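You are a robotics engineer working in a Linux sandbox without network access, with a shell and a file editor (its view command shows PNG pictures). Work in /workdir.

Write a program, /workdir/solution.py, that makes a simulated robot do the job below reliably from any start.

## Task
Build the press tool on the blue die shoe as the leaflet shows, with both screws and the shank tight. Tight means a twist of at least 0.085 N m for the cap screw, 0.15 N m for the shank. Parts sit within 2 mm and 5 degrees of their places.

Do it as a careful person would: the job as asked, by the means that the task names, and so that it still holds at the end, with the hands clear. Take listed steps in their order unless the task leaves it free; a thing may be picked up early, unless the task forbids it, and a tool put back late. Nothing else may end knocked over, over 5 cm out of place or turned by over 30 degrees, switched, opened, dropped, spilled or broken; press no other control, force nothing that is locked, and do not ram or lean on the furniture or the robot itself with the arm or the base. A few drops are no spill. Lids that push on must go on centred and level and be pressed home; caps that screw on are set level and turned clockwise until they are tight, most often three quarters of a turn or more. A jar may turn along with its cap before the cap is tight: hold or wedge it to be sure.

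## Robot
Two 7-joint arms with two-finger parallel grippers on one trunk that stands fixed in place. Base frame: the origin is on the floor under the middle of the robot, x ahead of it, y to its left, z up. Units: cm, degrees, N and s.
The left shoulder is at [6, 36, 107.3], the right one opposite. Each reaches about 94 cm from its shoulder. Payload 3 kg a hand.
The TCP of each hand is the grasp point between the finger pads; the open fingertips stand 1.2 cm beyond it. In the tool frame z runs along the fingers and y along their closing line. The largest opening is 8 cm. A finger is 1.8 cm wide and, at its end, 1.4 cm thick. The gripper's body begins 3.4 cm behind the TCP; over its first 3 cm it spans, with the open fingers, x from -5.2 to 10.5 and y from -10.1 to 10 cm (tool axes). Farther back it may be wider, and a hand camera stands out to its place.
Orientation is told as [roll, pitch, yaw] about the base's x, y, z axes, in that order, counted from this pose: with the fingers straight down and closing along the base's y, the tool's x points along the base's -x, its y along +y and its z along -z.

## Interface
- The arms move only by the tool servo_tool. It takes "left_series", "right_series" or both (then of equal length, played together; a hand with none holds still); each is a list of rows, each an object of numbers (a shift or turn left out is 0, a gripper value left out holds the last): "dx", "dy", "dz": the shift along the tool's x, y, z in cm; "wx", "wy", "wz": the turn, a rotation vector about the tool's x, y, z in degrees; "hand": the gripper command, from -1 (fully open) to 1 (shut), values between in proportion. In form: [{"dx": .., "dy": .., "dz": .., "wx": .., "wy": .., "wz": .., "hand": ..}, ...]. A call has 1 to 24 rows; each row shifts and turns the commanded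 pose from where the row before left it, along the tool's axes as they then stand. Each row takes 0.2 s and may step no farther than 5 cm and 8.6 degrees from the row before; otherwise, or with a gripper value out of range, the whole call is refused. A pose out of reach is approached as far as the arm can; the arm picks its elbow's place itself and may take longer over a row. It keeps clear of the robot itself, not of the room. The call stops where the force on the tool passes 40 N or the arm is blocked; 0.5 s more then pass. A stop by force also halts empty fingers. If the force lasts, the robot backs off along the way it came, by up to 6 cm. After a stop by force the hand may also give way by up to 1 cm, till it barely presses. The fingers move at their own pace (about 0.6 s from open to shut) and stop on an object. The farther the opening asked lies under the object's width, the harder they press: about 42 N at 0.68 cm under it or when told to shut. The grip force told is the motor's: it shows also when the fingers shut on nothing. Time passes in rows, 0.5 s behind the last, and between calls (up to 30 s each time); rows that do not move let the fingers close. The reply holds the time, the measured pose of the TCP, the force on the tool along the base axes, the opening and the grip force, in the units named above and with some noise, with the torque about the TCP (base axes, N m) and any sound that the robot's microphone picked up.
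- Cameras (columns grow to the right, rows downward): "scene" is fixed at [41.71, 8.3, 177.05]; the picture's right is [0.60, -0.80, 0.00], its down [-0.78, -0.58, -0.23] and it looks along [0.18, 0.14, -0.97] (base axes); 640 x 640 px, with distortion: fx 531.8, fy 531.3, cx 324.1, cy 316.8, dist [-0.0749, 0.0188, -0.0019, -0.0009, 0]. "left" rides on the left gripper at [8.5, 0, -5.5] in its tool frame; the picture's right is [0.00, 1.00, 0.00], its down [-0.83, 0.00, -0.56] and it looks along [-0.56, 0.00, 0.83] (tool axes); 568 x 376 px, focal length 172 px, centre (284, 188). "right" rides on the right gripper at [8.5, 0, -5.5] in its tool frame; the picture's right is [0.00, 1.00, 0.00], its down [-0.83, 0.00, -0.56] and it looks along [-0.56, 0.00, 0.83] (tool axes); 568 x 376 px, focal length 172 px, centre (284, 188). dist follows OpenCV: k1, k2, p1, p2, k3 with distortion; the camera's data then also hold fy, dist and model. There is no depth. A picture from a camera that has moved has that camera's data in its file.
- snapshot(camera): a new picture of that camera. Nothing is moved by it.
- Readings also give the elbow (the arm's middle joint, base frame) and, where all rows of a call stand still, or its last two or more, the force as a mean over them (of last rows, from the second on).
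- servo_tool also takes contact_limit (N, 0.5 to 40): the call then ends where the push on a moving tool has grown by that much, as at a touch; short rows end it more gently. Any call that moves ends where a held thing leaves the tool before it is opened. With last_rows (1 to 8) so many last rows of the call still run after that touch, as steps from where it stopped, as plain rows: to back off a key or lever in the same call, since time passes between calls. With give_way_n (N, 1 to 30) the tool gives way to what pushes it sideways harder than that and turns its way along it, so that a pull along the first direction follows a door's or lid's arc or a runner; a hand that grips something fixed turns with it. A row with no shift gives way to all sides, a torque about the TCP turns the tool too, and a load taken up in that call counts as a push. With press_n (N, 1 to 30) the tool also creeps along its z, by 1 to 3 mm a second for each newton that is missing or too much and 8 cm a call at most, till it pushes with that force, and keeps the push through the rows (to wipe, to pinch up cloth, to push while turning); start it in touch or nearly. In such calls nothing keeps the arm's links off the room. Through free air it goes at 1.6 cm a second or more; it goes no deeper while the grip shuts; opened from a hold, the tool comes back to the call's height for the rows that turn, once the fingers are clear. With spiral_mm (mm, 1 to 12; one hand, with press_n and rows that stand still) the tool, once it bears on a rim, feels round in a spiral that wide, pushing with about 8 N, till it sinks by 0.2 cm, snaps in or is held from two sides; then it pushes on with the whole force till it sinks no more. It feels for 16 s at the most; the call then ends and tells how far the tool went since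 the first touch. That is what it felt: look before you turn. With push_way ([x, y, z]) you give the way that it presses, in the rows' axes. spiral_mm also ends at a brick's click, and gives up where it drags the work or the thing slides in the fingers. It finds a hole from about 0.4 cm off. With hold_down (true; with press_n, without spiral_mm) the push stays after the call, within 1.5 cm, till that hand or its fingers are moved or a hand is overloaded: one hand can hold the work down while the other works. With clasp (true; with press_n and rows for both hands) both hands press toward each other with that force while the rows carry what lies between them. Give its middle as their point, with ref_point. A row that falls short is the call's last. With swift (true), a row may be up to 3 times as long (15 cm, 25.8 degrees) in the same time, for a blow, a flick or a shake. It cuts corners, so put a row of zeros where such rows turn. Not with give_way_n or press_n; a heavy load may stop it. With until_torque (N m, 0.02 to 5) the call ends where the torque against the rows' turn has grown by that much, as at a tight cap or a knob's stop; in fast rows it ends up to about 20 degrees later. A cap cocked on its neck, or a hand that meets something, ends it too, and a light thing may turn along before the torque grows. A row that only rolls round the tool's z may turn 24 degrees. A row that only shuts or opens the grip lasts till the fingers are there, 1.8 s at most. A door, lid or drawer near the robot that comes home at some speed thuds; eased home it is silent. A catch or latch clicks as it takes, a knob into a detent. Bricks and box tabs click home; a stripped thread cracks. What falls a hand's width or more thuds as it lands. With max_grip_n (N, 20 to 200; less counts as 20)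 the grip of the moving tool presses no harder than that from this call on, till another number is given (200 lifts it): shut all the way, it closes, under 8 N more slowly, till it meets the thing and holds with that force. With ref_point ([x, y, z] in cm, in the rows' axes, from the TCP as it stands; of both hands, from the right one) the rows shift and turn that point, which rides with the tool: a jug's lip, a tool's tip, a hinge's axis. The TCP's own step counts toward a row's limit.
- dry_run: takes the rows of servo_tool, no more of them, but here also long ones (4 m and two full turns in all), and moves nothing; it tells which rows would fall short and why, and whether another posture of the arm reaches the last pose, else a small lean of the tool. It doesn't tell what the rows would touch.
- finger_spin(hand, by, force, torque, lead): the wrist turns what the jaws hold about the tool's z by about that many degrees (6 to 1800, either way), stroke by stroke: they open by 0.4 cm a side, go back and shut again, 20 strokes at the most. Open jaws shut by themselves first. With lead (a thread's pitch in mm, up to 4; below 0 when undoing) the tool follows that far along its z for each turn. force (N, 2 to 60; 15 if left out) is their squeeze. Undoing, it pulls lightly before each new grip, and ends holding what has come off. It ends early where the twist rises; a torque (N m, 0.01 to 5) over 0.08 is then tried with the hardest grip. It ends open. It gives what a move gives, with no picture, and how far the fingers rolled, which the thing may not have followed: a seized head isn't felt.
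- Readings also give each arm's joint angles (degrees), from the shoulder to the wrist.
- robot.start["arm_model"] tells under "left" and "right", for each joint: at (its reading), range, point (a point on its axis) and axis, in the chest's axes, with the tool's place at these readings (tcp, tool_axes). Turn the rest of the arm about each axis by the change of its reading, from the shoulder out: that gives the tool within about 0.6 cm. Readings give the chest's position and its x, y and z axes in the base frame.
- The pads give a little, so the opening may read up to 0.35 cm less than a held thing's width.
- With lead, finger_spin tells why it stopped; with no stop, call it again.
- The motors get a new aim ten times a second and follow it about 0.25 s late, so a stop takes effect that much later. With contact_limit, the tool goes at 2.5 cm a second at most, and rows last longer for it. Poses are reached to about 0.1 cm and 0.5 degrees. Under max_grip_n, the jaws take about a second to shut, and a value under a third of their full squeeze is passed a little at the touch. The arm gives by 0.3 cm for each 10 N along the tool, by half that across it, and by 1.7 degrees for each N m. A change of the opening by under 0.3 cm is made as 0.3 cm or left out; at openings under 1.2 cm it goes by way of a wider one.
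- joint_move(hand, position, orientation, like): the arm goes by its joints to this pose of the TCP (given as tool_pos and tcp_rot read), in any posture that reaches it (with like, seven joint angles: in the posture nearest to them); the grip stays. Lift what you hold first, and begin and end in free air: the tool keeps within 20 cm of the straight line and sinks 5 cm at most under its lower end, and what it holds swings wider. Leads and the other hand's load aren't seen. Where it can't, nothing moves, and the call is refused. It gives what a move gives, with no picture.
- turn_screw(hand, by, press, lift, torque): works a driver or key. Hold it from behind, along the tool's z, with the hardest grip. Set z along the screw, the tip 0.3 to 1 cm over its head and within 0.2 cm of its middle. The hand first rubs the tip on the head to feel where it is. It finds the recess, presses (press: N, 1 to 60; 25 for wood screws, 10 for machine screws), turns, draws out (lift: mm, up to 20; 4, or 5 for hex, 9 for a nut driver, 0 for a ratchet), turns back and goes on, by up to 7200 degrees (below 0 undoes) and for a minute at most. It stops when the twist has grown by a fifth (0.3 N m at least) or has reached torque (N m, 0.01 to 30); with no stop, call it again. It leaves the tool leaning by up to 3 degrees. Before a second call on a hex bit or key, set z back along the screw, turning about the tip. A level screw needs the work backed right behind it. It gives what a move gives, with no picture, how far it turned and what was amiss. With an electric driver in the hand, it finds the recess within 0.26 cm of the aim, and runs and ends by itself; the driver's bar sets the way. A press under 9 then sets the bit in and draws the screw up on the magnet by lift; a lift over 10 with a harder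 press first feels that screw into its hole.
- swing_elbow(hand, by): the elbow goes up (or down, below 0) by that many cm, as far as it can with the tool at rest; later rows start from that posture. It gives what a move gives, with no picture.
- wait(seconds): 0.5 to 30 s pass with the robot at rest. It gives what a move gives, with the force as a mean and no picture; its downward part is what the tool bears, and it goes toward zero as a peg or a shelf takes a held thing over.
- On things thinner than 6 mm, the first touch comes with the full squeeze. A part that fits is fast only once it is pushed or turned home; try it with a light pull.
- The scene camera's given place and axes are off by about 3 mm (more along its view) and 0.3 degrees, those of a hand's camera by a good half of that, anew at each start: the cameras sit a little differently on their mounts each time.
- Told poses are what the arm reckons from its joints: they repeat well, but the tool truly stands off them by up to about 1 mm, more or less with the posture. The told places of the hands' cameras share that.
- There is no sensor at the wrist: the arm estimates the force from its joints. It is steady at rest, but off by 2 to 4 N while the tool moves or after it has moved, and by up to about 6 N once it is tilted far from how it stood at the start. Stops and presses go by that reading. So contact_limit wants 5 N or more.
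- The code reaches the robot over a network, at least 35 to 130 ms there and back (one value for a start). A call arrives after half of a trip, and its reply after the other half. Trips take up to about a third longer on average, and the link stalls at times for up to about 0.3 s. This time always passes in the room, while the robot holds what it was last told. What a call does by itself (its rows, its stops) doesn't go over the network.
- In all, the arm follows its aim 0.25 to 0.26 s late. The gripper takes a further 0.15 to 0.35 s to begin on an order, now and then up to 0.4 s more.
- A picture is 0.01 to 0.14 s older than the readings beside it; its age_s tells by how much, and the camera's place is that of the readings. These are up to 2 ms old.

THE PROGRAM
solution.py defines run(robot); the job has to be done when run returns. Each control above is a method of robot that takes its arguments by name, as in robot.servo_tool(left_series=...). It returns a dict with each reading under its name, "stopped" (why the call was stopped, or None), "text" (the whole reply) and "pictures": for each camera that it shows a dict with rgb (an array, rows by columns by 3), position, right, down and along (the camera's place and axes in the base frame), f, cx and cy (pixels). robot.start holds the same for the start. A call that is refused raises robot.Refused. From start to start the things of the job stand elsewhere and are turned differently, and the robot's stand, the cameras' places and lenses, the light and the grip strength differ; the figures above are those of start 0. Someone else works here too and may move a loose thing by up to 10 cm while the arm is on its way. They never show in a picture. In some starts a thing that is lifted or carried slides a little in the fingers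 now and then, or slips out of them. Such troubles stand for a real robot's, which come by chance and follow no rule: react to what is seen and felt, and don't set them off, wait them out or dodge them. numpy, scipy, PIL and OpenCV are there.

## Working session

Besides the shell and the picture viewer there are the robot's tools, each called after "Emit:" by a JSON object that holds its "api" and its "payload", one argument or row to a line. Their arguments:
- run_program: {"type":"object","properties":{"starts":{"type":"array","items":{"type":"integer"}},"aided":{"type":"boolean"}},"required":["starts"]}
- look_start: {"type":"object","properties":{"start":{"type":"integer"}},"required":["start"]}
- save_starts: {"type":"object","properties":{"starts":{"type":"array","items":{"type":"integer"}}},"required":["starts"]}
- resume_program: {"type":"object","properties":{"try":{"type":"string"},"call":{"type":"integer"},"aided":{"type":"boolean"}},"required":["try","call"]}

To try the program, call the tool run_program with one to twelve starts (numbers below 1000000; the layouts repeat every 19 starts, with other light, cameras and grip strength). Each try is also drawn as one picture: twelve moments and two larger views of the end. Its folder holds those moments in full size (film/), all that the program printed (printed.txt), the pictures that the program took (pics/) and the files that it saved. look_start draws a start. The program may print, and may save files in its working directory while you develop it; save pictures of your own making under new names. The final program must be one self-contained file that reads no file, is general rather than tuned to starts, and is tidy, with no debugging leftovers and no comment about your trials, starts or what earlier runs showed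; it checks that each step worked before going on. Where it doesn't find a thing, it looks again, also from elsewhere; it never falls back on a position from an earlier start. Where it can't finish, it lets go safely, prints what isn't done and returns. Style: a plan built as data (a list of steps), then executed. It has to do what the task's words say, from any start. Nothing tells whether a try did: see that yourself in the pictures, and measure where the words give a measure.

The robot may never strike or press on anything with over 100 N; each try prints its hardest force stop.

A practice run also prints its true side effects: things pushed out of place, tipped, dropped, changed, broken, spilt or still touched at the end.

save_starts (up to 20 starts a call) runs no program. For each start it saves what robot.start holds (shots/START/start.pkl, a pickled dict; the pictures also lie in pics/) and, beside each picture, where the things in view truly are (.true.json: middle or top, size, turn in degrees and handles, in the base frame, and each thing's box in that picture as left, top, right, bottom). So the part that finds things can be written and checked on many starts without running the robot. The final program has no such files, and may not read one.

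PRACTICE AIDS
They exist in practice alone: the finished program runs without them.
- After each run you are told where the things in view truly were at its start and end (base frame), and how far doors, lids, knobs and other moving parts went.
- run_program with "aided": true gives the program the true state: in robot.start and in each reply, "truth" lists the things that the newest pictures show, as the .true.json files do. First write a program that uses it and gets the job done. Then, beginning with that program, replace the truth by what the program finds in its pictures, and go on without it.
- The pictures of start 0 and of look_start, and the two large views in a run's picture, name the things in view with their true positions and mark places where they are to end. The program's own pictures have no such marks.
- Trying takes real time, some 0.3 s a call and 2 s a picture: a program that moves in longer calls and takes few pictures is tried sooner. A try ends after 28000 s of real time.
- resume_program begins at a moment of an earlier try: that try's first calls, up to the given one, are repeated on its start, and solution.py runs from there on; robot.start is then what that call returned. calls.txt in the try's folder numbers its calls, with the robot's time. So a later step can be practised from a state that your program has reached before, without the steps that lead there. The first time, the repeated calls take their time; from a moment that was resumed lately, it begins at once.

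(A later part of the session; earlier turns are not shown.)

```bash
cd /workdir && cat src/g_handling.py
```

```text
# ---------------------------------------------------------------------- keeping track of the parts

# Height of each part's foot over the shoe's foot, once it is put in.
LEVEL = {SHOE: 0.0, PILLAR: 0.5, BUSH: 1.5, STRIPPER: 3.7, SPRING: 4.5, PUNCH_PLATE: 7.5, PUNCH: 4.0,
         BRIDGE: 8.7, SCREW: 8.65, SHANK: 10.05}
NEARBY, ASTRAY = 3.0, 16.0    # how far a part may have gone that has tipped over, or fallen


@dataclass(frozen=True)
class Seat:
    """A part's place in the press tool."""
    kind: Kind
    x: float               # along the shoe
    guide: Kind            # the part that shows where it goes in
    entry: float           # how far over its place it begins to go in
    lifts: tuple = (0,)    # how far over its place it may be let go, to slide home by itself; best first

    def on(self, kind):
        """Its pose in the frame of the shoe, or of a plate under it."""
        return upright(self.x, 0, LEVEL[self.kind] - LEVEL[kind])

    def __str__(self):
        return f"the {'' if not self.x else 'left ' if self.x < 0 else 'right '}{self.kind.name}"


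class Finder(Planner):
    """Tells exactly where parts are, and looks for those that have gone."""

    def __init__(self, robot):
        super().__init__(robot)
        self.surveyed = False

    def find_all(self):
        wanted = {PILLAR: 2, BUSH: 2, SPRING: 2, STRIPPER: 1, PUNCH_PLATE: 1, BRIDGE: 1, DRIVER: 1}
        self.surveyed = True
        for aside in (0, 6, -6):
            self.survey(aside)
            if self.shoe and all(len(self.loose(kind) + self.built(kind)) == n for kind, n in wanted.items()):
                return
        if not self.shoe:
            raise Trouble("the die shoe is not to be seen")

    def calibrate(self):
        for hand in self.hands[::-1]:
            self.make_room(hand)
            views = []
            for yaw, height, opening in ((0, 14.5, WIDEST), (-100 * hand.sign, 12, 4.5), (0, 10, 1.5)):
                self.travel(hand, hand.within_reach(Pose(self.shoe.pose.out(height * UP), tool_axes(yaw)), 2), opening)
                views.append(hand.look())
            self.shift(self.shoe, hand.calibrate(views, self.shoe.pose))

    def sight(self, views, thing, spread):
        """A thing's pose as the views show it, or None if it is not there."""
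        kind, others = thing.kind, self.others(thing)
        swing = int(2 + 3 * spread) if kind.box or thing.pose.tilt > 15 else 0
        start = search(views, kind, thing.pose, spread, range(-swing, swing + 1), others)
        pose, support = refine(views, kind, thing.pose, (spread, spread, 0, 0, 0, swing), start, others)
        return pose if support > 0.4 else None

    def sight_leaning(self, views, thing, socket, depth, spread):
        """The pose of a rod that may lean in its hole, or None; socket is its pose when upright."""
        others, pivot = self.others(thing), Pose(socket.out(depth / 2 * UP))
        shift = search(views, thing.kind, socket, spread, others=others).pos - socket.pos
        lean = turn(np.degrees(np.cross(UP, shift)) / (0.75 * thing.kind.height - depth / 2))
        start = Pose(pivot.pos, lean) @ pivot.inverse() @ socket
        pose, support = refine(views, thing.kind, socket, (0.02, 0.02, 0.03, 2, 2, 0), start, others, pivot)
        return pose if support > 0.4 else None

    def sight_loose(self, views, thing, spread):
        """Brings a loose thing's pose up to date, with that of what it stands in."""
        if thing.holder:
            self.sight_loose(views, thing.holder, spread)
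        if thing.holder and thing.kind is DRIVER:
            pose = self.sight_leaning(views, thing, thing.holder.pose @ DRIVER_IN_STAND, 3.5, 0.6)
        else:
            pose = self.sight(views, thing, 0.12 if thing.holder else spread)
        if not pose:
            thing.doubt = NEARBY
            raise Trouble(f"the {thing.kind.name} is no longer where it was")
        self.shift(thing, pose)

    def sight_built(self, views, kind):
        """The pose of the shoe, or of a plate on it, as this hand sees it from here."""
        pose = self.sight(views, self.built(kind)[0], 0.45)
        if not pose:
            raise Trouble(f"the {kind.name} is not to be made out")
        if kind is not SHOE:
            self.shift(self.built(kind)[0], pose)
        return pose

    def sight_seat(self, views, seat):
        """The poses at which a part goes into its seat and comes to rest there."""
        if seat.guide is not PILLAR:
            return [self.sight_built(views, seat.guide) @ seat.on(seat.guide)] * 2
        shoe = self.sight_built(views, SHOE)
        tops = []
        for pillar in self.built(PILLAR):
            x = PILLAR_X * np.sign(shoe.into(pillar.pose.pos)[0])
            if seat.x in (0, x):
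                socket = shoe @ upright(x, 0, LEVEL[PILLAR])
                pose = self.sight_leaning(views, pillar, socket, 1.9, 0.15) or socket
                tops.append((x, socket.into(pose.out(PILLAR.height * UP))[:2]))
        swing = sum(np.degrees(shift[1] / (2 * x)) for x, shift in tops)
        place = shoe @ seat.on(SHOE)
        return place @ upright(*np.mean([shift for _, shift in tops], 0), 0, swing), place

    def sight_seated(self, hand, thing, seat, sunk=0.0):
        """Looks whether a part is down in its seat, or that far lower, and notes its pose if it is."""
        kind, others, guide = thing.kind, self.others(thing), SHOE if seat.guide is PILLAR else seat.guide
        views = self.look_around(hand, Pose(thing.pose.out((kind.height + 3) * UP), FINGERS_DOWN))
        place = (self.sight_built(views, guide) @ seat.on(guide)).shifted(-sunk * UP)
        if kind is PILLAR:
            return bool(self.sight_leaning(views, thing, place, 1.9, 0.15))
        shifts = np.array(list(product((-0.08, 0, 0.08), (-0.08, 0, 0.08), np.arange(0, 1.0, 0.1))))
        scores = edge_score(views, kind, place, shifts, others) - 0.05 * shifts[:, 2]
        slack = (0.1, 0.1, 0.3, 0, 0, 2) if kind.box else (0.03, 0.03, 0.3, 0, 0, 0)
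        pose, support = refine(views, kind, place, slack, place.shifted(shifts[scores.argmax()]), others, place)
        if support < 0.4 or pose.pos[2] > place.pos[2] + 0.3:
            return False
        thing.pose = Pose(np.r_[pose.pos[:2], place.pos[2]], pose.axes)
        return True

    def places_to_look(self, thing, others, guesses):
        """Where a part that has gone may be, from ever wider looks around where it was last."""
        near = np.r_[thing.middle[:2], TABLE + 1]
        if thing.doubt <= NEARBY:
            yield thing.middle
        for spread, height in ((ASTRAY, 14), (34, 26)):
            views, spots = self.look_down(near + height * UP), []
            for _, pose in locate(views, thing.kind, near, spread, others, guesses):
                spot = Thing(thing.kind, pose).middle
                if len(spots) < 3 and all(np.linalg.norm(spot - other) > NEARBY for other in spots):
                    spots.append(spot)
                    yield spot

    def relocate(self, thing):
        """Finds a part however it stands or lies."""
        kind, sockets, score, pose = thing.kind, self.sockets(thing), 0, None
        others, guesses = [other for other in self.things if other is not thing], [thing.pose, *sockets]
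        for spot in self.places_to_look(thing, others, guesses):
            best = locate(self.look_down(spot + 6 * UP), kind, spot, NEARBY, others, guesses)[0]
            score, pose = best if best[0] > score else (score, pose)
            if score > 0.72:
                break
        if score < 0.58:
            thing.handled = self.surveyed = False
            raise Trouble(f"the {kind.name} is nowhere to be seen")
        if kind.box:
            turned = thing.pose.yaw - pose.yaw
            pose = pose @ upright(0, 0, 0, turned - wrap(turned, 90 if kind is STAND else 180))
        self.shift(thing, pose)
        thing.holder, thing.doubt, thing.handled = None, 0, True
        for socket in sockets:
            if any(np.linalg.norm(way_up.pos - socket.pos) < 0.6 for way_up in thing.ways_up):
                thing.pose, thing.holder = socket, self.holder_for(kind)


# ---------------------------------------------------------------------------------- handling parts

# Where to aim after each miss, along the tool's x and y.
HOPS = 0.14 * np.array([(0, 0, 0), (0, 0, 0), (1, 0, 0), (-1, 0, 0), (0, 1, 0), (0, -1, 0)])


def between_pads(kind, held):
    """A part's pose in the tool frame once the pads have centred it."""
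    if kind.box:
        righting = np.cross(held.axes[:, 1] * np.sign(held.axes[1, 1]), [0, 1, 0])
    else:
        righting = np.cross(held.axes[:, 2], unit(held.axes[:, 2] * [1, 0, 1]))
    return Pose(held.pos * [1, 0, 1], turn(np.degrees(righting)) @ held.axes)


class Fitter(Finder):
    """Takes parts and puts them into their places."""

    def __init__(self, robot):
        super().__init__(robot)
        self.stance = None    # the hand and the tool pose that it is making for

    def take(self, grasp):
        """Looks at a thing from several sides, grips it and lifts it."""
        hand, thing, kind, tool = grasp.hand, grasp.thing, grasp.thing.kind, grasp.tools[0]
        thing.pose = min(thing.ways_up, key=lambda pose: (pose.inverse() @ tool @ grasp.hold.inverse()).tilt)
        hold, clear = thing.pose.inverse() @ tool, thing.top - tool.pos[2] + 2.2
        self.make_room(hand)
        self.stance = hand, tool
        self.travel(hand, tool.shifted((clear + 5.5) * UP), kind.width + GAP)
        self.sight_loose([hand.look()], thing, 0.5 if thing.handled else 1.0)
        around = self.look_around(hand, (thing.pose @ hold).shifted(clear * UP))
        self.travel(hand, (thing.pose @ hold).shifted(clear * UP), kind.width + GAP)
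        for views in ([hand.look()], around):
            self.sight_loose(views, thing, 0.25)
        tool, axis = thing.pose @ hold, thing.pose.axes[:, 2] if thing.holder else UP
        thing.handled, thing.doubt = True, NEARBY
        touched = hand.feel(tool.shifted((clear - 0.3) * axis), tool, limit=8, step=0.5)
        if touched and hand.pose.pos[2] > tool.pos[2] + 0.3:
            hand.back_off(clear * UP)
            raise Trouble(f"the fingers met something over the {kind.name}")
        hand.fingers(0)
        grasp.hold = grasp.first_hold = between_pads(kind, hand.pose.inverse() @ thing.pose).inverse()
        self.load, thing.holder = grasp, None
        self.check_grip()
        self.stance = None
        if hand.feel(hand.aim.shifted((4.0 if kind is DRIVER else 2.5) * axis), limit=18, step=0.5):
            self.check_grip()
            self.let_go()
            raise Trouble(f"the {kind.name} does not come free")

    def check_grip(self):
        """Makes sure that the load is still in the fingers."""
        hand, thing = self.load.hand, self.load.thing
        thing.pose = hand.pose @ self.load.hold.inverse()
        if abs(hand.opening + 0.1 - thing.kind.width) > 0.3:
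            self.let_go()
            thing.doubt = NEARBY if thing.pose.pos[2] < TABLE + 4 else ASTRAY
            raise Trouble(f"the {thing.kind.name} is not in the fingers")

    def check_load(self, views):
        """Sees how the load sits in the fingers, and leaves it out of the views."""
        self.check_grip()
        load, kind = self.load, self.load.thing.kind
        close, level = [view.from_tool() for view in views], Pose(np.zeros(3), self.stance[1].axes.T)
        level = level @ upright(0, 0, 0, load.hand.yaw_of(self.stance[1]))
        held = find_slide(close, kind, load.hold.inverse(), -level.axes[:, 2], load.misses > 0)
        drop, swing = (0.02, 3) if load.misses and not kind.reversible else (0.1, 1 if kind.box else 0.2)
        slack = (0.1, 0.04, drop, 0.5, swing, 0.5) if kind.box else (0.02, 0.03, drop, 0.2, swing, 0)
        exact, support = refine(close, kind, held, slack, frame=level)
        load.hold = (exact if support > 0.5 and kind is not DRIVER else held).inverse()
        for view in views:
            view.cover(view.tool.out(load.hold.into(skin(kind))))

    def tool_for(self, goal, stance):
        """The tool pose nearest to stance that holds the load at goal."""
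        now = stance @ self.load.hold.inverse()
        change = turn(np.degrees(np.cross(now.axes[:, 2], goal.axes[:, 2])))
        if self.load.thing.kind.box:
            change = turn([0, 0, wrap(goal.yaw - now.yaw, 180)]) @ change
        return Pose(goal.pos, change @ now.axes) @ self.load.hold

    def bring(self, stance, entry, aim):
        """Carries the load to just over where it goes in; gives the tool's poses for those that aim(views) tells."""
        hand, hop = self.load.hand, stance.axes @ HOPS[self.load.misses % len(HOPS)] * [1, 1, 0]
        self.stance = hand, stance
        views = self.look_around(hand, stance.shifted((entry + 2.3) * UP))
        self.check_load(views)
        tools = [self.tool_for(goal, stance).shifted(hop) for goal in aim(views)]
        self.travel(hand, tools[0].shifted((entry + 1.6) * UP))
        for height in (1.0, 0.65, 0.4):
            hand.move(tools[0].shifted((entry + height) * UP), point=self.load.hold.inverse().pos)
        return tools

    def lower(self, first, last, entry, end=-0.45):
        """Lowers the load by feel: softly into its hole at the tool pose first, and on to end over last."""
        def short():
            self.check_grip()
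            return hand.pose.pos[2] - last.pos[2]

        load, hand = self.load, self.load.hand
        limit = 10 if load.thing.kind.reversible else 6
        touched = entry and hand.feel(first.shifted((entry - 0.65) * UP), limit=limit, step=0.12)
        if not touched or short() < max(entry - 0.4, 0.28):
            for hop in HOPS:
                hand.feel(last.shifted(hop + end * UP))
                if short() < max(end, 0) + 0.3 or not entry:
                    return
                hand.follow([hand.aim.shifted(0.4 * UP)] * 2 + [last.shifted(hop + (short() + 0.3) * UP)])
            if entry - short() > 1.2 - 0.3 * min(load.misses, 3):
                return
            load.hold = load.first_hold
        elif short() > entry + 0.25:
            load.hold = (hand.pose @ load.hold.inverse()).shifted((entry - short()) * UP).inverse() @ hand.pose
        load.misses += 1
        hand.back_off((max(entry - short(), 0) + 2) * UP)
        raise Trouble(f"the {load.thing.kind.name} does not go in")

    def let_go(self):
        hand = self.load.hand
        self.load = None
        hand.fingers(hand.opening + GAP)
        hand.back_off(3.5 * UP)

    def fetch(self, things, places):
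        """Has one of the things in the hand, ready for the first of the places that allows it.

        Gives that place and the tool's pose there, or None.
        """
        for place in places:
            if self.load:
                cost, stance = self.best_stance(self.load.hand, self.load.thing, place, self.load.hold)
                if np.isfinite(cost):
                    return place, stance
            elif grasp := self.plan_grasp(things, [place]):
                self.take(grasp)
                return place, grasp.tools[-1]
        return None

    def to_hand(self, kind):
        """The parts of a kind from which the next is to be chosen."""
        if not self.loose(kind):
            self.things.append(Thing(kind, self.shoe.pose, doubt=ASTRAY))
            raise Trouble(f"no {kind.name} has been found")
        return [thing for thing in self.loose(kind) if thing.handled] or self.loose(kind)

    def put_down(self, place, stance):
        """Sets the load into its hole in the block or the stand, or on the bench."""
        def aim(views):
            if holder:
                self.sight_loose(views, holder, 0.6)
            return [holder.pose @ inside if holder else place] * 2

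        hand, thing = self.load.hand, self.load.thing
        holder = self.holder_for(thing.kind) if place.pos[2] > TABLE + 0.1 and place.tilt < 5 else None
        inside, depth = (holder.pose.inverse() @ place, holder.top - place.pos[2]) if holder else (None, 0)
        self.lower(*self.bring(stance, depth, aim), depth)
        self.let_go()
        self.stance = None
        thing.pose, thing.holder = holder.pose @ inside if holder else place, holder
        thing.doubt = 0 if place.tilt < 5 else NEARBY
        if holder:
            self.sight_loose([hand.look()], thing, 0.3)

    def push(self, thing):
        """Pushes a thing that cannot be gripped where it is into the open."""
        hand, path, shift = self.plan_push(thing)
        self.make_room(hand)
        self.stance = hand, path[0]
        self.travel(hand, path[0].shifted(4 * UP), 0)
        if hand.feel(path[0], limit=8, step=0.5):
            hand.back_off(0.25 * UP)
        thing.handled, thing.doubt = True, NEARBY
        hand.feel(hand.aim.shifted(path[-1].pos - path[0].pos), limit=10, step=0.5)
        hand.back_off(UP - 0.6 * unit(shift))
        thing.pose = thing.pose.shifted(shift)

    def set_aside(self, thing):
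        """Moves a thing to where it can be taken with a new grip."""
        places = chain([] if thing.holder else self.sockets(thing), self.resting_places(thing))
        found = (self.load or self.plan_grasp([thing], [])) and self.fetch([thing], places)
        if found:
            self.put_down(*found)
        elif self.load or thing.holder:
            raise Trouble(f"the {thing.kind.name} cannot be brought from where it is")
        else:
            self.push(thing)

    def gather(self, kind):
        """Brings the parts that stand far out to where a hand takes them with ease."""
        if self.load:
            self.set_aside(self.load.thing)
        for thing in self.loose(kind):
            grasp = self.cheapest_grasp([thing], [])
            if grasp and grasp.tools[0].tilt < 170:
                self.set_aside(thing)

    def insert(self, seat):
        """Takes a part and lowers it into its seat; gives the hand and the part."""
        place = self.shoe.pose @ seat.on(SHOE)
        for _ in range(4):
            things = self.to_hand(seat.kind)
            if found := self.fetch(things, [place.shifted(lift * UP) for lift in seat.lifts]):
                break
            self.set_aside(self.load.thing if self.load else things[0])
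            self.recover()
        else:
            raise Trouble(f"no grip is found for the {seat.kind.name}")
        hand, thing, lift = self.load.hand, self.load.thing, found[0].pos - place.pos
        first, last = self.bring(found[1].shifted(-lift), seat.entry, lambda views: self.sight_seat(views, seat))
        self.lower(first, last, seat.entry, lift[2] if lift[2] > 0.5 else -0.45)
        if seat.kind.box:
            hand.settle(last)
        self.let_go()
        thing.pose, self.stance = place, None
        return hand, thing

    def fit(self, seat):
        """Has a part put into its seat, unless a search has found one there, and sees that it sits."""
        home = Thing(seat.kind, self.shoe.pose @ seat.on(SHOE))
        thing = min(self.to_hand(seat.kind), key=lambda part: np.linalg.norm(part.middle - home.middle))
        if self.load or (np.abs(thing.middle - home.middle) > (0.5, 0.5, 0.3)).any():
            hand, thing = self.insert(seat)
            if not self.sight_seated(hand, thing, seat):
                raise Trouble(f"the {seat.kind.name} is not seen in its place")
        else:
            thing.pose = home.pose
        thing.built, thing.doubt = True, 0
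        thing.holder = self.built(seat.guide)[0] if seat.guide in (PUNCH_PLATE, BRIDGE) and not seat.kind.box else None

    def recover(self):
        """After a trouble, makes sure what the hand holds and where each thing is."""
        stance, self.stance = self.stance, None
        if self.load:
            self.load.hand.fingers(0)
            try:
                self.check_grip()
            except Trouble:
                stance = None
        if stance:
            self.failed.append(stance)
        while gone := [thing for thing in self.things if thing.doubt and thing is not (self.load and self.load.thing)]:
            if gone[0].handled or self.surveyed or self.load:
                self.relocate(gone[0])
            else:
                self.find_all()
```

```bash
cd /workdir && cat src/c_vision.py src/d_locate.py
```

```text
# ---------------------------------------------------------------------------------------- seeing

# The edges of a finger that its camera sees: two ends (tool frame, y from the pad's face), number of points.
FINGER_EDGES = [((0.87, 0.927, 0.7), (0.87, 0.927, -0.45), 10), ((0.87, 1.44, 0.7), (0.87, 1.44, -0.45), 10),
                ((0.885, 0.98, 0.925), (0.885, 1.32, 0.925), 4), ((0.885, 0.2, 0.895), (0.885, 0.8, 0.895), 6),
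                ((0.904, 1.696, -0.83), (0.995, 2.438, -2.092), 10), ((1.03, 2.527, -2.55), (1.03, 2.527, -3.1), 6),
                ((-0.867, 0.25, -0.58), (-0.867, 0.8, -0.58), 6)]


def finger_boxes(opening):
    """The fingers as (lowest corner, highest corner) in the tool frame."""
    half = opening / 2
    boxes = [((-0.9, half, -0.7), (0.9, half + 1.45, 1.2)), ((-1.0, half + 0.8, -1.6), (1.0, half + 2.2, -0.7)),
             ((-1.1, half + 1.1, -3.5), (1.1, half + 2.65, -1.6))]
    return boxes + [((a[0], -b[1], a[2]), (b[0], -a[1], b[2])) for a, b in boxes]


def box_points(low, high, spacing=99.0):
    axes = [np.linspace(a, b, 2 + int((b - a) / spacing)) for a, b in zip(low, high)]
    return np.stack(np.meshgrid(*axes), -1).reshape(-1, 3)


def finger_outline(opening):
    return joined([line(*[(x, side * (opening / 2 + y), z) for x, y, z in (a, b)], count)
                   for a, b, count in FINGER_EDGES for side in (-1, 1)])


def sample(image, pixels, how=cv2.INTER_LINEAR):
    if not pixels.size:
        return np.zeros(pixels.shape[:-1] + image.shape[2:], image.dtype)
    rows = np.clip(pixels, -99, 9999).astype(np.float32).reshape(-1, pixels.shape[-2], 2)
    values = [cv2.remap(image, rows[begin:begin + 30000], None, how) for begin in range(0, len(rows), 30000)]
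    return np.concatenate(values).reshape(pixels.shape[:-1] + image.shape[2:])


class View:
    """A picture with its camera. A hand's picture also knows the tool's pose and opening."""

    def __init__(self, picture, hand=None):
        self.rgb = np.asarray(picture["rgb"])[..., :3].astype(np.float32)
        u, _, v = np.linalg.svd(np.array([picture[k] for k in ("right", "down", "along")], float).T)
        self.camera = self.told = Pose(np.array(picture["position"], float), u @ v)
        self.focal = np.array([picture["f"], picture.get("fy", picture["f"])], float)
        self.centre = np.array([picture["cx"], picture["cy"]], float) - 0.5
        self.dist = np.array(picture.get("dist", np.zeros(5)), float)
        self.hsv = cv2.cvtColor(cv2.GaussianBlur(self.rgb, (0, 0), 0.7) / 255, cv2.COLOR_RGB2HSV)
        self.free = np.zeros(self.rgb.shape[:2], np.uint8)
        self.free[3:-3, 3:-3] = 1
        if hand:
            self.tool, self.opening = hand.pose, hand.opening
            self.told = self.tool @ hand.camera_in_tool
            self.remount(hand.mount)
            for low, high in finger_boxes(self.opening) + [((-2, -30, -9), (2, 30, -3.7))]:
                self.cover(self.tool.out(box_points(low, high)))

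    def remount(self, mount):
        self.camera = self.told @ Pose(mount[:3], turn(mount[3:]))

    def from_tool(self):
        """The same view, in the tool frame."""
        view = copy(self)
        view.camera = self.tool.inverse() @ self.camera
        return view

    def cover(self, points, mask=None):
        """Leaves what lies behind the hull of these points out of a mask, or out of all measuring."""
        mask = self.free if mask is None else mask
        hull = cv2.convexHull(np.round(self.project(points)).astype(np.int32))
        cv2.fillConvexPoly(mask, hull, 0)
        cv2.polylines(mask, [hull], True, 0, 3)

    def project(self, points):
        q = self.camera.into(points)
        xy = q[..., :2] / np.maximum(q[..., 2:], 0.3)
        if self.dist.any():
            k1, k2, p1, p2, k3 = self.dist
            x, y = xy[..., 0], xy[..., 1]
            r = np.minimum(x * x + y * y, 2.0)
            gain = 1 + k1 * r + k2 * r ** 2 + k3 * r ** 3
            xy = np.stack([x * gain + 2 * p1 * x * y + p2 * (r + 2 * x * x),
                           y * gain + 2 * p2 * x * y + p1 * (r + 2 * y * y)], -1)
        return xy * self.focal + self.centre

    def at_height(self, pixels, z):
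        flat = ((np.asarray(pixels, float) - self.centre) / self.focal).reshape(-1, 1, 2)
        flat = cv2.undistortPoints(flat, np.eye(3), self.dist).reshape(-1, 2)
        rays = np.c_[flat, np.ones(len(flat))] @ self.camera.axes.T
        return self.camera.pos + rays * (z - self.camera.pos[2]) / np.minimum(rays[:, 2:], -1e-3)

    def scale(self, point):
        """Pixels to the cm at a point."""
        return self.focal[0] / max(self.camera.into(point)[2], 1.0)

    def shows(self, points):
        return sample(self.free, self.project(points), cv2.INTER_NEAREST) > 0

    def mask(self, colour):
        hue, sat, value = np.moveaxis(self.hsv, -1, 0)
        green = (hue > 105) & (hue < 185) & (sat > 0.22)
        light = np.median(value[green]) if green.any() else 0.3
        grey = ~green & (sat < 0.28) & ~((hue > 195) & (hue < 235) & (sat > 0.22))
        rules = {"green": lambda: green,
                 "grey": lambda: grey,
                 "white": lambda: grey & (value > 1.4 * light),
                 "blue": lambda: (hue > 190) & (hue < 240) & (sat > 0.16),
                 "yellow": lambda: (hue > 39) & (hue < 62) & (sat > 0.5),
                 "brass": lambda: (hue > 35) & (hue < 85) & (sat > 0.38),
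                 "orange": lambda: (hue > 13) & (hue < 30) & (sat > 0.68),
                 "red": lambda: ((hue < 16) | (hue > 340)) & (sat > 0.38)}
        return (rules[colour]() & (self.free > 0)).astype(np.float32)

    def share(self, colour, points):
        """The share of these points that has the colour, of those that show."""
        seen = points[self.shows(points)]
        return float(sample(self.mask(colour), self.project(seen)).mean()) if len(seen) else 0.0

    def normals(self, points, tangents):
        pixels = self.project(points)
        along = unit(self.project(points + 0.01 * tangents) - pixels)
        return pixels, along, along[:, ::-1] * [-1, 1]

    def edges(self, points, tangents, reach, masked=True):
        """For each model point the nearest strong edge across it: pixel, normal and weight."""
        pixels, along, across = self.normals(points, tangents)
        steps = np.arange(-reach - 1.5, reach + 1.51, 0.5)
        grid = pixels[:, None] + steps[None, :, None] * across[:, None]
        profile = sum(sample(self.rgb, grid + k * along[:, None], cv2.INTER_CUBIC) for k in (-1, 0, 1)) / 3
        slope = np.linalg.norm(profile[:, 3:] - profile[:, :-3], axis=2)
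        steps = (steps[3:] + steps[:-3]) / 2
        peaks = (slope[:, 1:-1] >= slope[:, 2:]) & (slope[:, 1:-1] >= slope[:, :-2])
        best = 1 + np.argmax((slope * np.exp(-0.5 * (steps / reach) ** 2))[:, 1:-1] * peaks, 1)
        a, b, c = (slope[np.arange(len(best)), best + k] for k in (-1, 0, 1))
        good = (b >= a) & (b >= c) & (b > 6) & (self.shows(points) | (not masked))
        offset = good * (steps[best] + 0.25 * (a - c) / np.minimum(a - 2 * b + c, -1e-3))
        return pixels + offset[:, None] * across, across, good * np.minimum(b / 25, 1)


def seen_outline(view, kind, pose, others=()):
    """The part's edges in the base frame, without those that other things hide."""
    points, tangents = outline(kind, pose.into(view.camera.pos))
    points, shows = pose.out(points), np.ones(len(points), bool)
    for other in others:
        shows &= ~other.hides(points, view.camera.pos)
    return points[shows], tangents[shows] @ pose.axes.T


def edge_score(views, kind, pose, shifts, others=()):
    """How well a part's outline lies on the pictures' edges, for each of the shifts."""
    scores = [np.full((len(shifts), 6), 0.25)]
    for view in views:
        points, tangents = seen_outline(view, kind, pose, others)
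        smooth = cv2.GaussianBlur(view.rgb, (0, 0), 0.8)
        pixels = view.project(points[None] + shifts[:, None])
        across = view.normals(points, tangents)[2].astype(np.float32)
        slope = sum(sample(cv2.Sobel(smooth, -1, 1 - k, k, scale=1 / 8), pixels) * across[None, :, k, None]
                    for k in (0, 1))
        strength = np.linalg.norm(slope, axis=2)
        scores.append(np.where(sample(view.free, pixels, cv2.INTER_NEAREST), strength / (strength + 7), 0.25))
    return np.hstack(scores).mean(1)


def search(views, kind, pose, spread, turns=(0,), others=()):
    """Lays the part's outline on the pictures' edges, by level shifts and by turns about its middle."""
    middle = Pose(Thing(kind, pose).middle)
    steps = np.linspace(-spread, spread, 2 * int(np.clip(spread * views[0].scale(middle.pos) / 1.2, 2, 16)) + 1)
    shifts = np.stack(np.meshgrid(steps, steps, [0.0]), -1).reshape(-1, 3)
    trials = [middle @ upright(0, 0, 0, angle) @ middle.inverse() @ pose for angle in turns]
    scores = np.array([edge_score(views, kind, trial, shifts, others) for trial in trials])
    return trials[scores.max(1).argmax()].shifted(shifts[scores.max(0).argmax()])


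def refine(views, kind, pose, slack, start=None, others=(), frame=None):
    """Fits a part's pose to the edges in the views; gives it with the share of edges that agree.

    slack tells how far it may be from pose: three shifts and three turns, along and about the
    axes of frame.
    """
    frame = frame or Pose(pose.out([0, 0, kind.height]))
    slack = np.asarray(slack, float)
    free = slack > 0
    inside = frame.inverse() @ pose

    def posed(x):
        change = np.zeros(6)
        change[free] = x
        return frame @ Pose(change[:3], turn(change[3:])) @ inside

    def misses(x):
        trial = posed(x)
        return np.concatenate([((view.project(trial.out(points)) - pixels) * across).sum(1)
                               for view, points, pixels, across, _ in found])

    first = frame.inverse() @ (start or pose) @ inside.inverse()
    x = np.r_[first.pos, turn_of(first.axes)][free]
    zoom = max(view.scale(corner) for view in views for corner in pose.out(skin(kind)[[0, -1]])) / 25
    for reach in (6.0, 3.0, 2.0, 1.5)[int(zoom < 1):]:
        found = []
        for view in views:
            points, tangents = seen_outline(view, kind, posed(x), others)
            keep = view.shows(points)
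            if keep.sum() >= 6:
                found.append((view, posed(x).into(points[keep]), *view.edges(points[keep], tangents[keep], reach)))
        if not found:
            return pose, 0.0
        weight = np.concatenate([entry[-1] for entry in found])
        for _ in range(4):
            miss = misses(x)
            slopes = np.stack([(misses(x + step) - miss) / 1e-3 for step in 1e-3 * np.eye(len(x))], 1)
            trust = slopes.T * (weight / (1 + (miss / (reach / 4)) ** 2))
            prior = 1 / slack[free] ** 2
            x = x - np.linalg.solve(trust @ slopes + np.diag(prior), trust @ miss + prior * x)
    return posed(x), float(np.mean((np.abs(misses(x)) < 1.0) & (weight > 0.3)))


class Chart:
    """A grid over the bench, on which pictures are laid as if seen from straight above."""

    def __init__(self, low=(36, -80), high=(112, 72), cell=0.33):
        self.cell = cell
        self.xy = np.stack(np.meshgrid(*[np.arange(a, b, cell) for a, b in zip(low, high)]), -1)

    def points(self, z):
        return np.dstack([self.xy, np.full(self.xy.shape[:2], z)])

    def paint(self, views, colour, z):
        """For each cell, in how many views it has the colour and in how many it shows."""
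        pixels = [view.project(self.points(z)) for view in views]
        return (sum(sample(view.mask(colour), at) for view, at in zip(views, pixels)),
                sum(sample(view.free.astype(np.float32), at) for view, at in zip(views, pixels)))

    def matches(self, image, pattern, size, yaws, apart, most):
        """The best places and turns for pattern(x, y), a function that gives weights."""
        steps = np.arange(-int(size / self.cell), int(size / self.cell) + 1) * self.cell
        x, y = np.meshgrid(steps, steps)
        scores = np.array([cv2.filter2D(image, -1, pattern(x * c + y * s, y * c - x * s).astype(np.float32),
                                        borderType=cv2.BORDER_CONSTANT) for c, s, _ in map(heading, yaws)])
        best = scores.max(0)
        for _ in range(most):
            cell = np.unravel_index(best.argmax(), best.shape)
            yield float(best[cell]), upright(*self.xy[cell], TABLE, yaws[scores[:, cell[0], cell[1]].argmax()])
            best[np.linalg.norm(self.xy - self.xy[cell], axis=-1) < apart] = -1


def find_boxes(views, kind, foot, chart, most=3):
    """Poses of level box-shaped parts of this kind with their foot at that height, best first."""
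    def pattern(x, y):
        beyond = np.maximum(np.abs(x) - kind.box[0] / 2, np.abs(y) - kind.box[1] / 2)
        inner, rim = beyond < 0, (beyond > 0.3) & (beyond < 2)
        return inner / inner.sum() - rim / rim.sum()

    coloured, shown = chart.paint(views, kind.colour, foot + kind.height)
    found = []
    for match, pose in chart.matches(coloured / np.maximum(shown, 1), pattern, kind.box[0] / 2 + 4,
                                     np.arange(-180, 0, 5), kind.box[1], most):
        if match > 0.4:
            pose = pose.shifted((foot - TABLE) * UP)
            body = pose.out(skin(kind))
            view = max(views, key=lambda v: v.shows(body).mean() ** 3 / np.linalg.norm(v.camera.pos - pose.pos))
            pose = search([view], kind, pose, 1.3, np.arange(-6, 7, 1.5))
            pose, support = refine([view], kind, pose, (1, 1, 0.3, 0, 0, 5))
            if support > 0.5:
                found.append((match + support, Pose(np.r_[pose.pos[:2], foot], pose.axes)))
    return [pose for _, pose in sorted(found, key=lambda entry: -entry[0])]


def find_blobs(views, kind):
    """Where patches of a small part's colour and size put its foot on the bench, surest first."""
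    low, high, radius = kind.drums[-1]
    votes = []
    for view in views:
        mask = cv2.morphologyEx(view.mask(kind.colour).astype(np.uint8), cv2.MORPH_CLOSE, np.ones((3, 3)))
        count, labels, stats, middles = cv2.connectedComponentsWithStats(mask)
        green = view.mask("green")
        for label in range(1, count):
            area = stats[label, cv2.CC_STAT_AREA]
            spot = view.at_height(middles[label], TABLE + 0.4 * low + 0.6 * high)[0]
            size = area * unit(view.camera.into(spot))[2] / view.scale(spot) ** 2 / (2 * radius * (high - low))
            if area > 8 and 0.25 < size < 1.9 and 36 < spot[0] < 104 and abs(spot[1]) < 66:
                away = cv2.distanceTransform((labels != label).astype(np.uint8), cv2.DIST_L2, 3)
                on_bench = green[(away > 2) & (away < 3 + 0.8 * view.scale(spot))].mean()
                steepness = unit(view.camera.pos - spot)[2]
                votes.append((spot[:2], (on_bench + 0.02) * min(size, 1) * steepness ** 2))
    found = []
    while votes:
        lead = max(votes, key=lambda vote: vote[1])[0]
        spots, weights = zip(*[vote for vote in votes if np.linalg.norm(vote[0] - lead) < 1.8])
        votes = [vote for vote in votes if np.linalg.norm(vote[0] - lead) >= 1.8]
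        found.append((sum(weights), upright(*np.average(spots, 0, weights), TABLE)))
    return [pose for weight, pose in sorted(found, key=lambda entry: -entry[0]) if weight > 0.15]


LEAFLET_WIDTH, LEAFLET_SLOPE = 42.0, np.array([0.0, 14.0, 26.6])


def find_leaflets(views, chart):
    """The middle of the lower edge of each leaflet; its y points to where the leaflet leans."""
    def pattern(x, y):
        sheet = (np.abs(x) < LEAFLET_WIDTH / 2) & (y > 0) & (y < 2)
        rim = (np.abs(x) < LEAFLET_WIDTH / 2 + 4) & (y > -2) & (y < 2) & ~sheet
        return rim / rim.sum() - sheet / sheet.sum()

    green, shown = chart.paint(views, "green", TABLE)
    found = []
    for match, pose in chart.matches(np.minimum(green, 1), pattern, 26, np.arange(-135, -44, 2), 25, 4):
        beside = pose.out([(side * (LEAFLET_WIDTH / 2 + 3), y, 0) for side in (-1, 1) for y in (1, 2, 3)])
        sheet = pose.out([(x, 2, 0) for x in range(-18, 19, 3)])
        if match > 0.7 and max(view.share("green", beside) - view.share("green", sheet) for view in views) > 0.6:
            found.append(pose)
    return found


def leaflet_skin(pose):
    return pose.out([LEAFLET_SLOPE * up + [x, 0, 0] for up in np.linspace(0, 1, 16)
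                     for x in np.linspace(-LEAFLET_WIDTH / 2, LEAFLET_WIDTH / 2, 22)])



# ------------------------------------------------------------- finding a part that has gone astray

class Evidence:
    """What speaks for a part of one kind in a picture: its colour, and edges of no known thing."""

    def __init__(self, view, kind, others):
        self.view, self.kind, self.others = view, kind, others
        self.unexplained = unexplained = view.free.copy()
        for other in others:
            if other.kind.box:
                points, tangents = seen_outline(view, other.kind, other.pose)
                dashes = view.project(np.stack([points - 0.35 * tangents, points + 0.35 * tangents], 1))
                cv2.polylines(unexplained, np.round(dashes[view.shows(points)]).astype(np.int32), False, 0, 3)
            elif view.shows(other.pose.out(skin(other.kind))).any():
                view.cover(other.pose.out(skin(other.kind)), unexplained)
        smooth = cv2.GaussianBlur(20 * np.sqrt(view.rgb + 10), (0, 0), 0.7)
        dx, dy = (cv2.Sobel(smooth, -1, 1 - k, k, scale=1 / 8) for k in (0, 1))
        xx, xy, yy = (dx * dx).sum(2), (dx * dy).sum(2), (dy * dy).sum(2)
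        self.edges = np.dstack([yy - xx, -2 * xy]) / (xx + yy + 6)[..., None]
        self.field = np.dstack([yy - xx, -2 * xy]) * (unexplained / (xx + yy + 25))[..., None]
        self.colour = view.mask(kind.colour)

    def rate(self, middles, axes, blur, thinning):
        """A score for each pose, given by the part's middle and its axes."""
        view, kind = self.view, self.kind
        field = cv2.GaussianBlur(self.field, (0, 0), blur) * (1 + blur / 2)
        eyes = unit(view.camera.pos - middles)
        rise = np.round(np.degrees(np.arcsin((eyes * axes[:, :, 2]).sum(1).clip(-1, 1))) / 15) * 15
        if kind.box:
            rise[:] = 90
        else:
            side = unit(np.cross(axes[:, :, 2], eyes))
            axes = np.stack([np.cross(side, axes[:, :, 2]), side, axes[:, :, 2]], 2)
        middle, scores = kind.height / 2 * UP, np.zeros(len(middles))
        for angle in np.unique(rise):
            def pixels(points):
                return view.project(middles[group, None] + (points - middle) @ axes[group].transpose(0, 2, 1))

            group = rise == angle
            points, tangents = (part[::thinning] for part in outline(kind, middle + 20 * heading(angle)[[0, 2, 1]]))
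            at = pixels(points)
            x, y = np.moveaxis(unit(pixels(points + 0.05 * tangents) - at), -1, 0)
            edges = (sample(field, at) * np.dstack([x * x - y * y, 2 * x * y])).sum(2).mean(1)
            scores[group] = edges + 0.3 * sample(self.colour, pixels(core(kind))).mean(1)
        return scores

    def rate_closely(self, pose):
        """How well an edge runs along each bit of the part's outline that shows, off the known edges."""
        points, tangents = seen_outline(self.view, self.kind, pose, self.others)
        at, along, across = self.view.normals(points, tangents)
        x, y = along.T
        edges = sample(self.edges, np.array([at + step * across for step in (-0.7, 0, 0.7)]))
        return (edges * np.c_[x * x - y * y, 2 * x * y]).sum(2).max(0)[sample(self.unexplained, at) > 0]

    def fits(self, colour, points, things):
        """Which of the points have the colour or are hidden by one of the things."""
        return np.any([sample(self.view.mask(colour), self.view.project(points)) > 0.5]
                      + [thing.hides(points, self.view.camera.pos, 0.4) for thing in things], 0)


def has_room(kind, middles, axes, others):
    """Which of the poses keep a part out of the bench and out of other things."""
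    points = (middles[:, None] + (core(kind) - kind.height / 2 * UP) @ axes.transpose(0, 2, 1)).reshape(-1, 3)
    blocked = points[:, 2] < TABLE
    for other in others:
        blocked |= other.contains(points)
    return ~blocked.reshape(len(middles), -1).any(1)


def likely_poses(evidences, kind, near, spread, top, others, count=5):
    """Scatters poses about a point and lets them climb to where they suit the pictures best."""
    def rate(middles, axes, blur, thinning):
        return sum(evidence.rate(middles, axes, blur, thinning) for evidence in evidences) * has_room(
            kind, middles, axes, others)

    dice = np.random.default_rng(0)
    low = TABLE + min(kind.height, kind.width) / 2 - 0.3
    middles = dice.uniform([*(near[:2] - spread), low], [*(near[:2] + spread), top], (1000000, 3))
    chance = 0.15 + np.exp((low - middles[:, 2]) / 2.5)
    for evidence in evidences:
        pixels = evidence.view.project(middles).reshape(1000, -1, 2)
        busy = cv2.dilate(np.linalg.norm(evidence.field, axis=2), None,
                          iterations=int(2 + kind.width / 2 * evidence.view.scale(near)))
        chance *= sample(np.where(evidence.view.free, 0.02 + evidence.colour * busy, 0.15).astype(np.float32) - 0.15,
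                         pixels).ravel() + 0.15
    middles = middles[dice.choice(len(middles), 40000, p=chance / chance.sum())]
    tips = dice.choice([0] if kind.box else [0, 180, 90, 90, 90, 90, 90, 90, 70, 110, 50, 130], len(middles))
    axes = Rotation.from_euler("yz", np.c_[tips, dice.uniform(0, 360, len(tips))], degrees=True).as_matrix()
    scores = rate(middles, axes, 2.0, 3)
    for keep, tries, size, rounds in ((800, 8, 0.4, 3), (150, 16, 0.25, 5), (30, 40, 0.12, 6)):
        best = np.argsort(-scores)
        cells = np.round(np.c_[middles, 2 * axes[:, :, 0 if kind.box else 2]][best])
        best = best[np.sort(np.unique(cells, axis=0, return_index=True)[1])][:keep]
        middles, axes = middles[best], axes[best]
        for _ in range(rounds):
            steps = dice.normal(0, size, (len(best), tries, 6)) * np.linspace(0, 1.5, tries)[:, None]
            swings = Rotation.from_rotvec(steps[..., 3:].reshape(-1, 3) / max(kind.height, *kind.box, 3) * 2)
            middles = (middles[:, None] + steps[..., :3]).reshape(-1, 3)
            axes = swings.as_matrix() @ np.repeat(axes, tries, 0)
            scores = rate(middles, axes, 4 * size, 1 + int(size / 0.2))
            winners = scores.reshape(-1, tries).argmax(1) + tries * np.arange(len(best))
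            middles, axes, scores = middles[winners], axes[winners], scores[winners]
    poses = []
    for _ in range(count):
        best = scores.argmax()
        poses.append(Pose(middles[best] - kind.height / 2 * axes[best, :, 2], axes[best]))
        scores[np.linalg.norm(np.c_[middles - middles[best], axes[:, :, 2] - axes[best, :, 2]], axis=1) < 0.8] = -9
    return poses


def come_to_rest(kind, pose, others):
    """The poses like this one in which the part would rest on the level face under it."""
    middle = pose.out(kind.height / 2 * UP)
    floor = max([other.top for other in others if other.kind.box and other.top < middle[2]
                 and other.contains(np.array([[*middle[:2], other.middle[2]]]))[0]], default=TABLE)
    spot = np.r_[middle[:2], floor]
    if kind.box:
        poses = [resting(kind, spot, pose.yaw)]
    elif abs(pose.tilt - 90) < 45:
        poses = [resting(kind, spot, bearing(way * pose.axes[:, 2]), lying_tilt(kind)) for way in (1, -1)]
    else:
        poses = [resting(kind, spot, 0, tilt) for tilt in (0, 180)]
    return poses[:1] if kind.reversible else poses


def locate(views, kind, near, spread, others, guesses=()):
    """The poses, however turned, that the views may show a part in, with their scores, best first."""
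    others = [other for other in others if np.abs(other.pose.pos - near)[:2].max() < spread + 14]
    evidences = [Evidence(view, kind, others) for view in views]
    top = max([other.top for other in others if other.built or other.kind.box] + [TABLE + 1.5])
    free = [refine(views, kind, pose, (0.3, 0.3, 0.3, 4, 4, 4), others=others)[0] for pose in
            likely_poses(evidences, kind, near, spread, top + max(kind.height, kind.width) / 2 + 0.3, others)]
    at_rest = [(0.06, rest) for pose in free for rest in come_to_rest(kind, pose, others)]
    at_rest += [(0.15, guess) for guess in guesses if np.abs(guess.pos - near)[:2].max() < spread]
    found = []
    for credit, pose in [(0, pose) for pose in free] + at_rest:
        if credit:
            pose = refine(views, kind, pose, (0.2, 0.2, 0, 0, 0, 5 * bool(kind.box or pose.tilt)), others=others)[0]
        thing = Thing(kind, pose)
        around = arc((*thing.middle[:2], TABLE), max(kind.height, kind.width, *kind.box) / 2 + 1, 24)[0]
        edges = np.concatenate([evidence.rate_closely(pose) for evidence in evidences])
        coloured = np.any([evidence.fits(kind.colour, pose.out(core(kind)), others) for evidence in evidences], 0)
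        on_bench = np.any([evidence.fits("green", around, others + [thing]) for evidence in evidences], 0)
        found.append((credit + edges.sum() / (len(edges) + 5) - 0.4 * np.mean(~coloured) - 0.4 * np.mean(~on_bench), pose))
    return sorted(found, key=lambda entry: -entry[0])


def find_slide(views, kind, held, down, knocked):
    """A part's pose, all in the tool frame: held, unless all the views show plainly that it has slid.

    A round part looks alike whether it has sunk or swung; only a knock makes it swing.
    """
    def support(pose):
        return refine(views, kind, pose, (0.03, 0.03, 0.03, 0.3, 0.3, 0), frame=upright(0, 0, 0))[1]

    drops, swings = np.arange(-0.9, 2.4, 0.1), np.arange(-24, 25)
    if kind.box:
        grid = np.arange(-2.4, 2.5, 0.15), drops, swings[::2]
    else:
        grid = ([0], [0], swings) if knocked else ([0], drops, [0])
    aside, drop, swing = map(np.ravel, np.meshgrid(*grid))
    turns = Rotation.from_rotvec(np.outer(swing, [0, 1, 0]), degrees=True).as_matrix()
    middles = turns @ held.out(kind.height / 2 * UP) + np.c_[aside, drop] @ [np.cross([0, 1, 0], down), down]
    axes = turns @ held.axes
    scores = np.min([Evidence(view, kind, ()).rate(middles, axes, 1.0, 1) for view in views], 0)
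    change = np.linalg.norm([2 * aside, drop, swing / 2], axis=0)
    best = np.argmax(scores - 0.02 * change)
    slid = Pose(middles[best] - kind.height / 2 * axes[best, :, 2], axes[best])
    plain = scores[best] > scores[change < 0.15].max() + 0.05 and support(slid) > support(held) + 0.05
    return slid if plain else held
```

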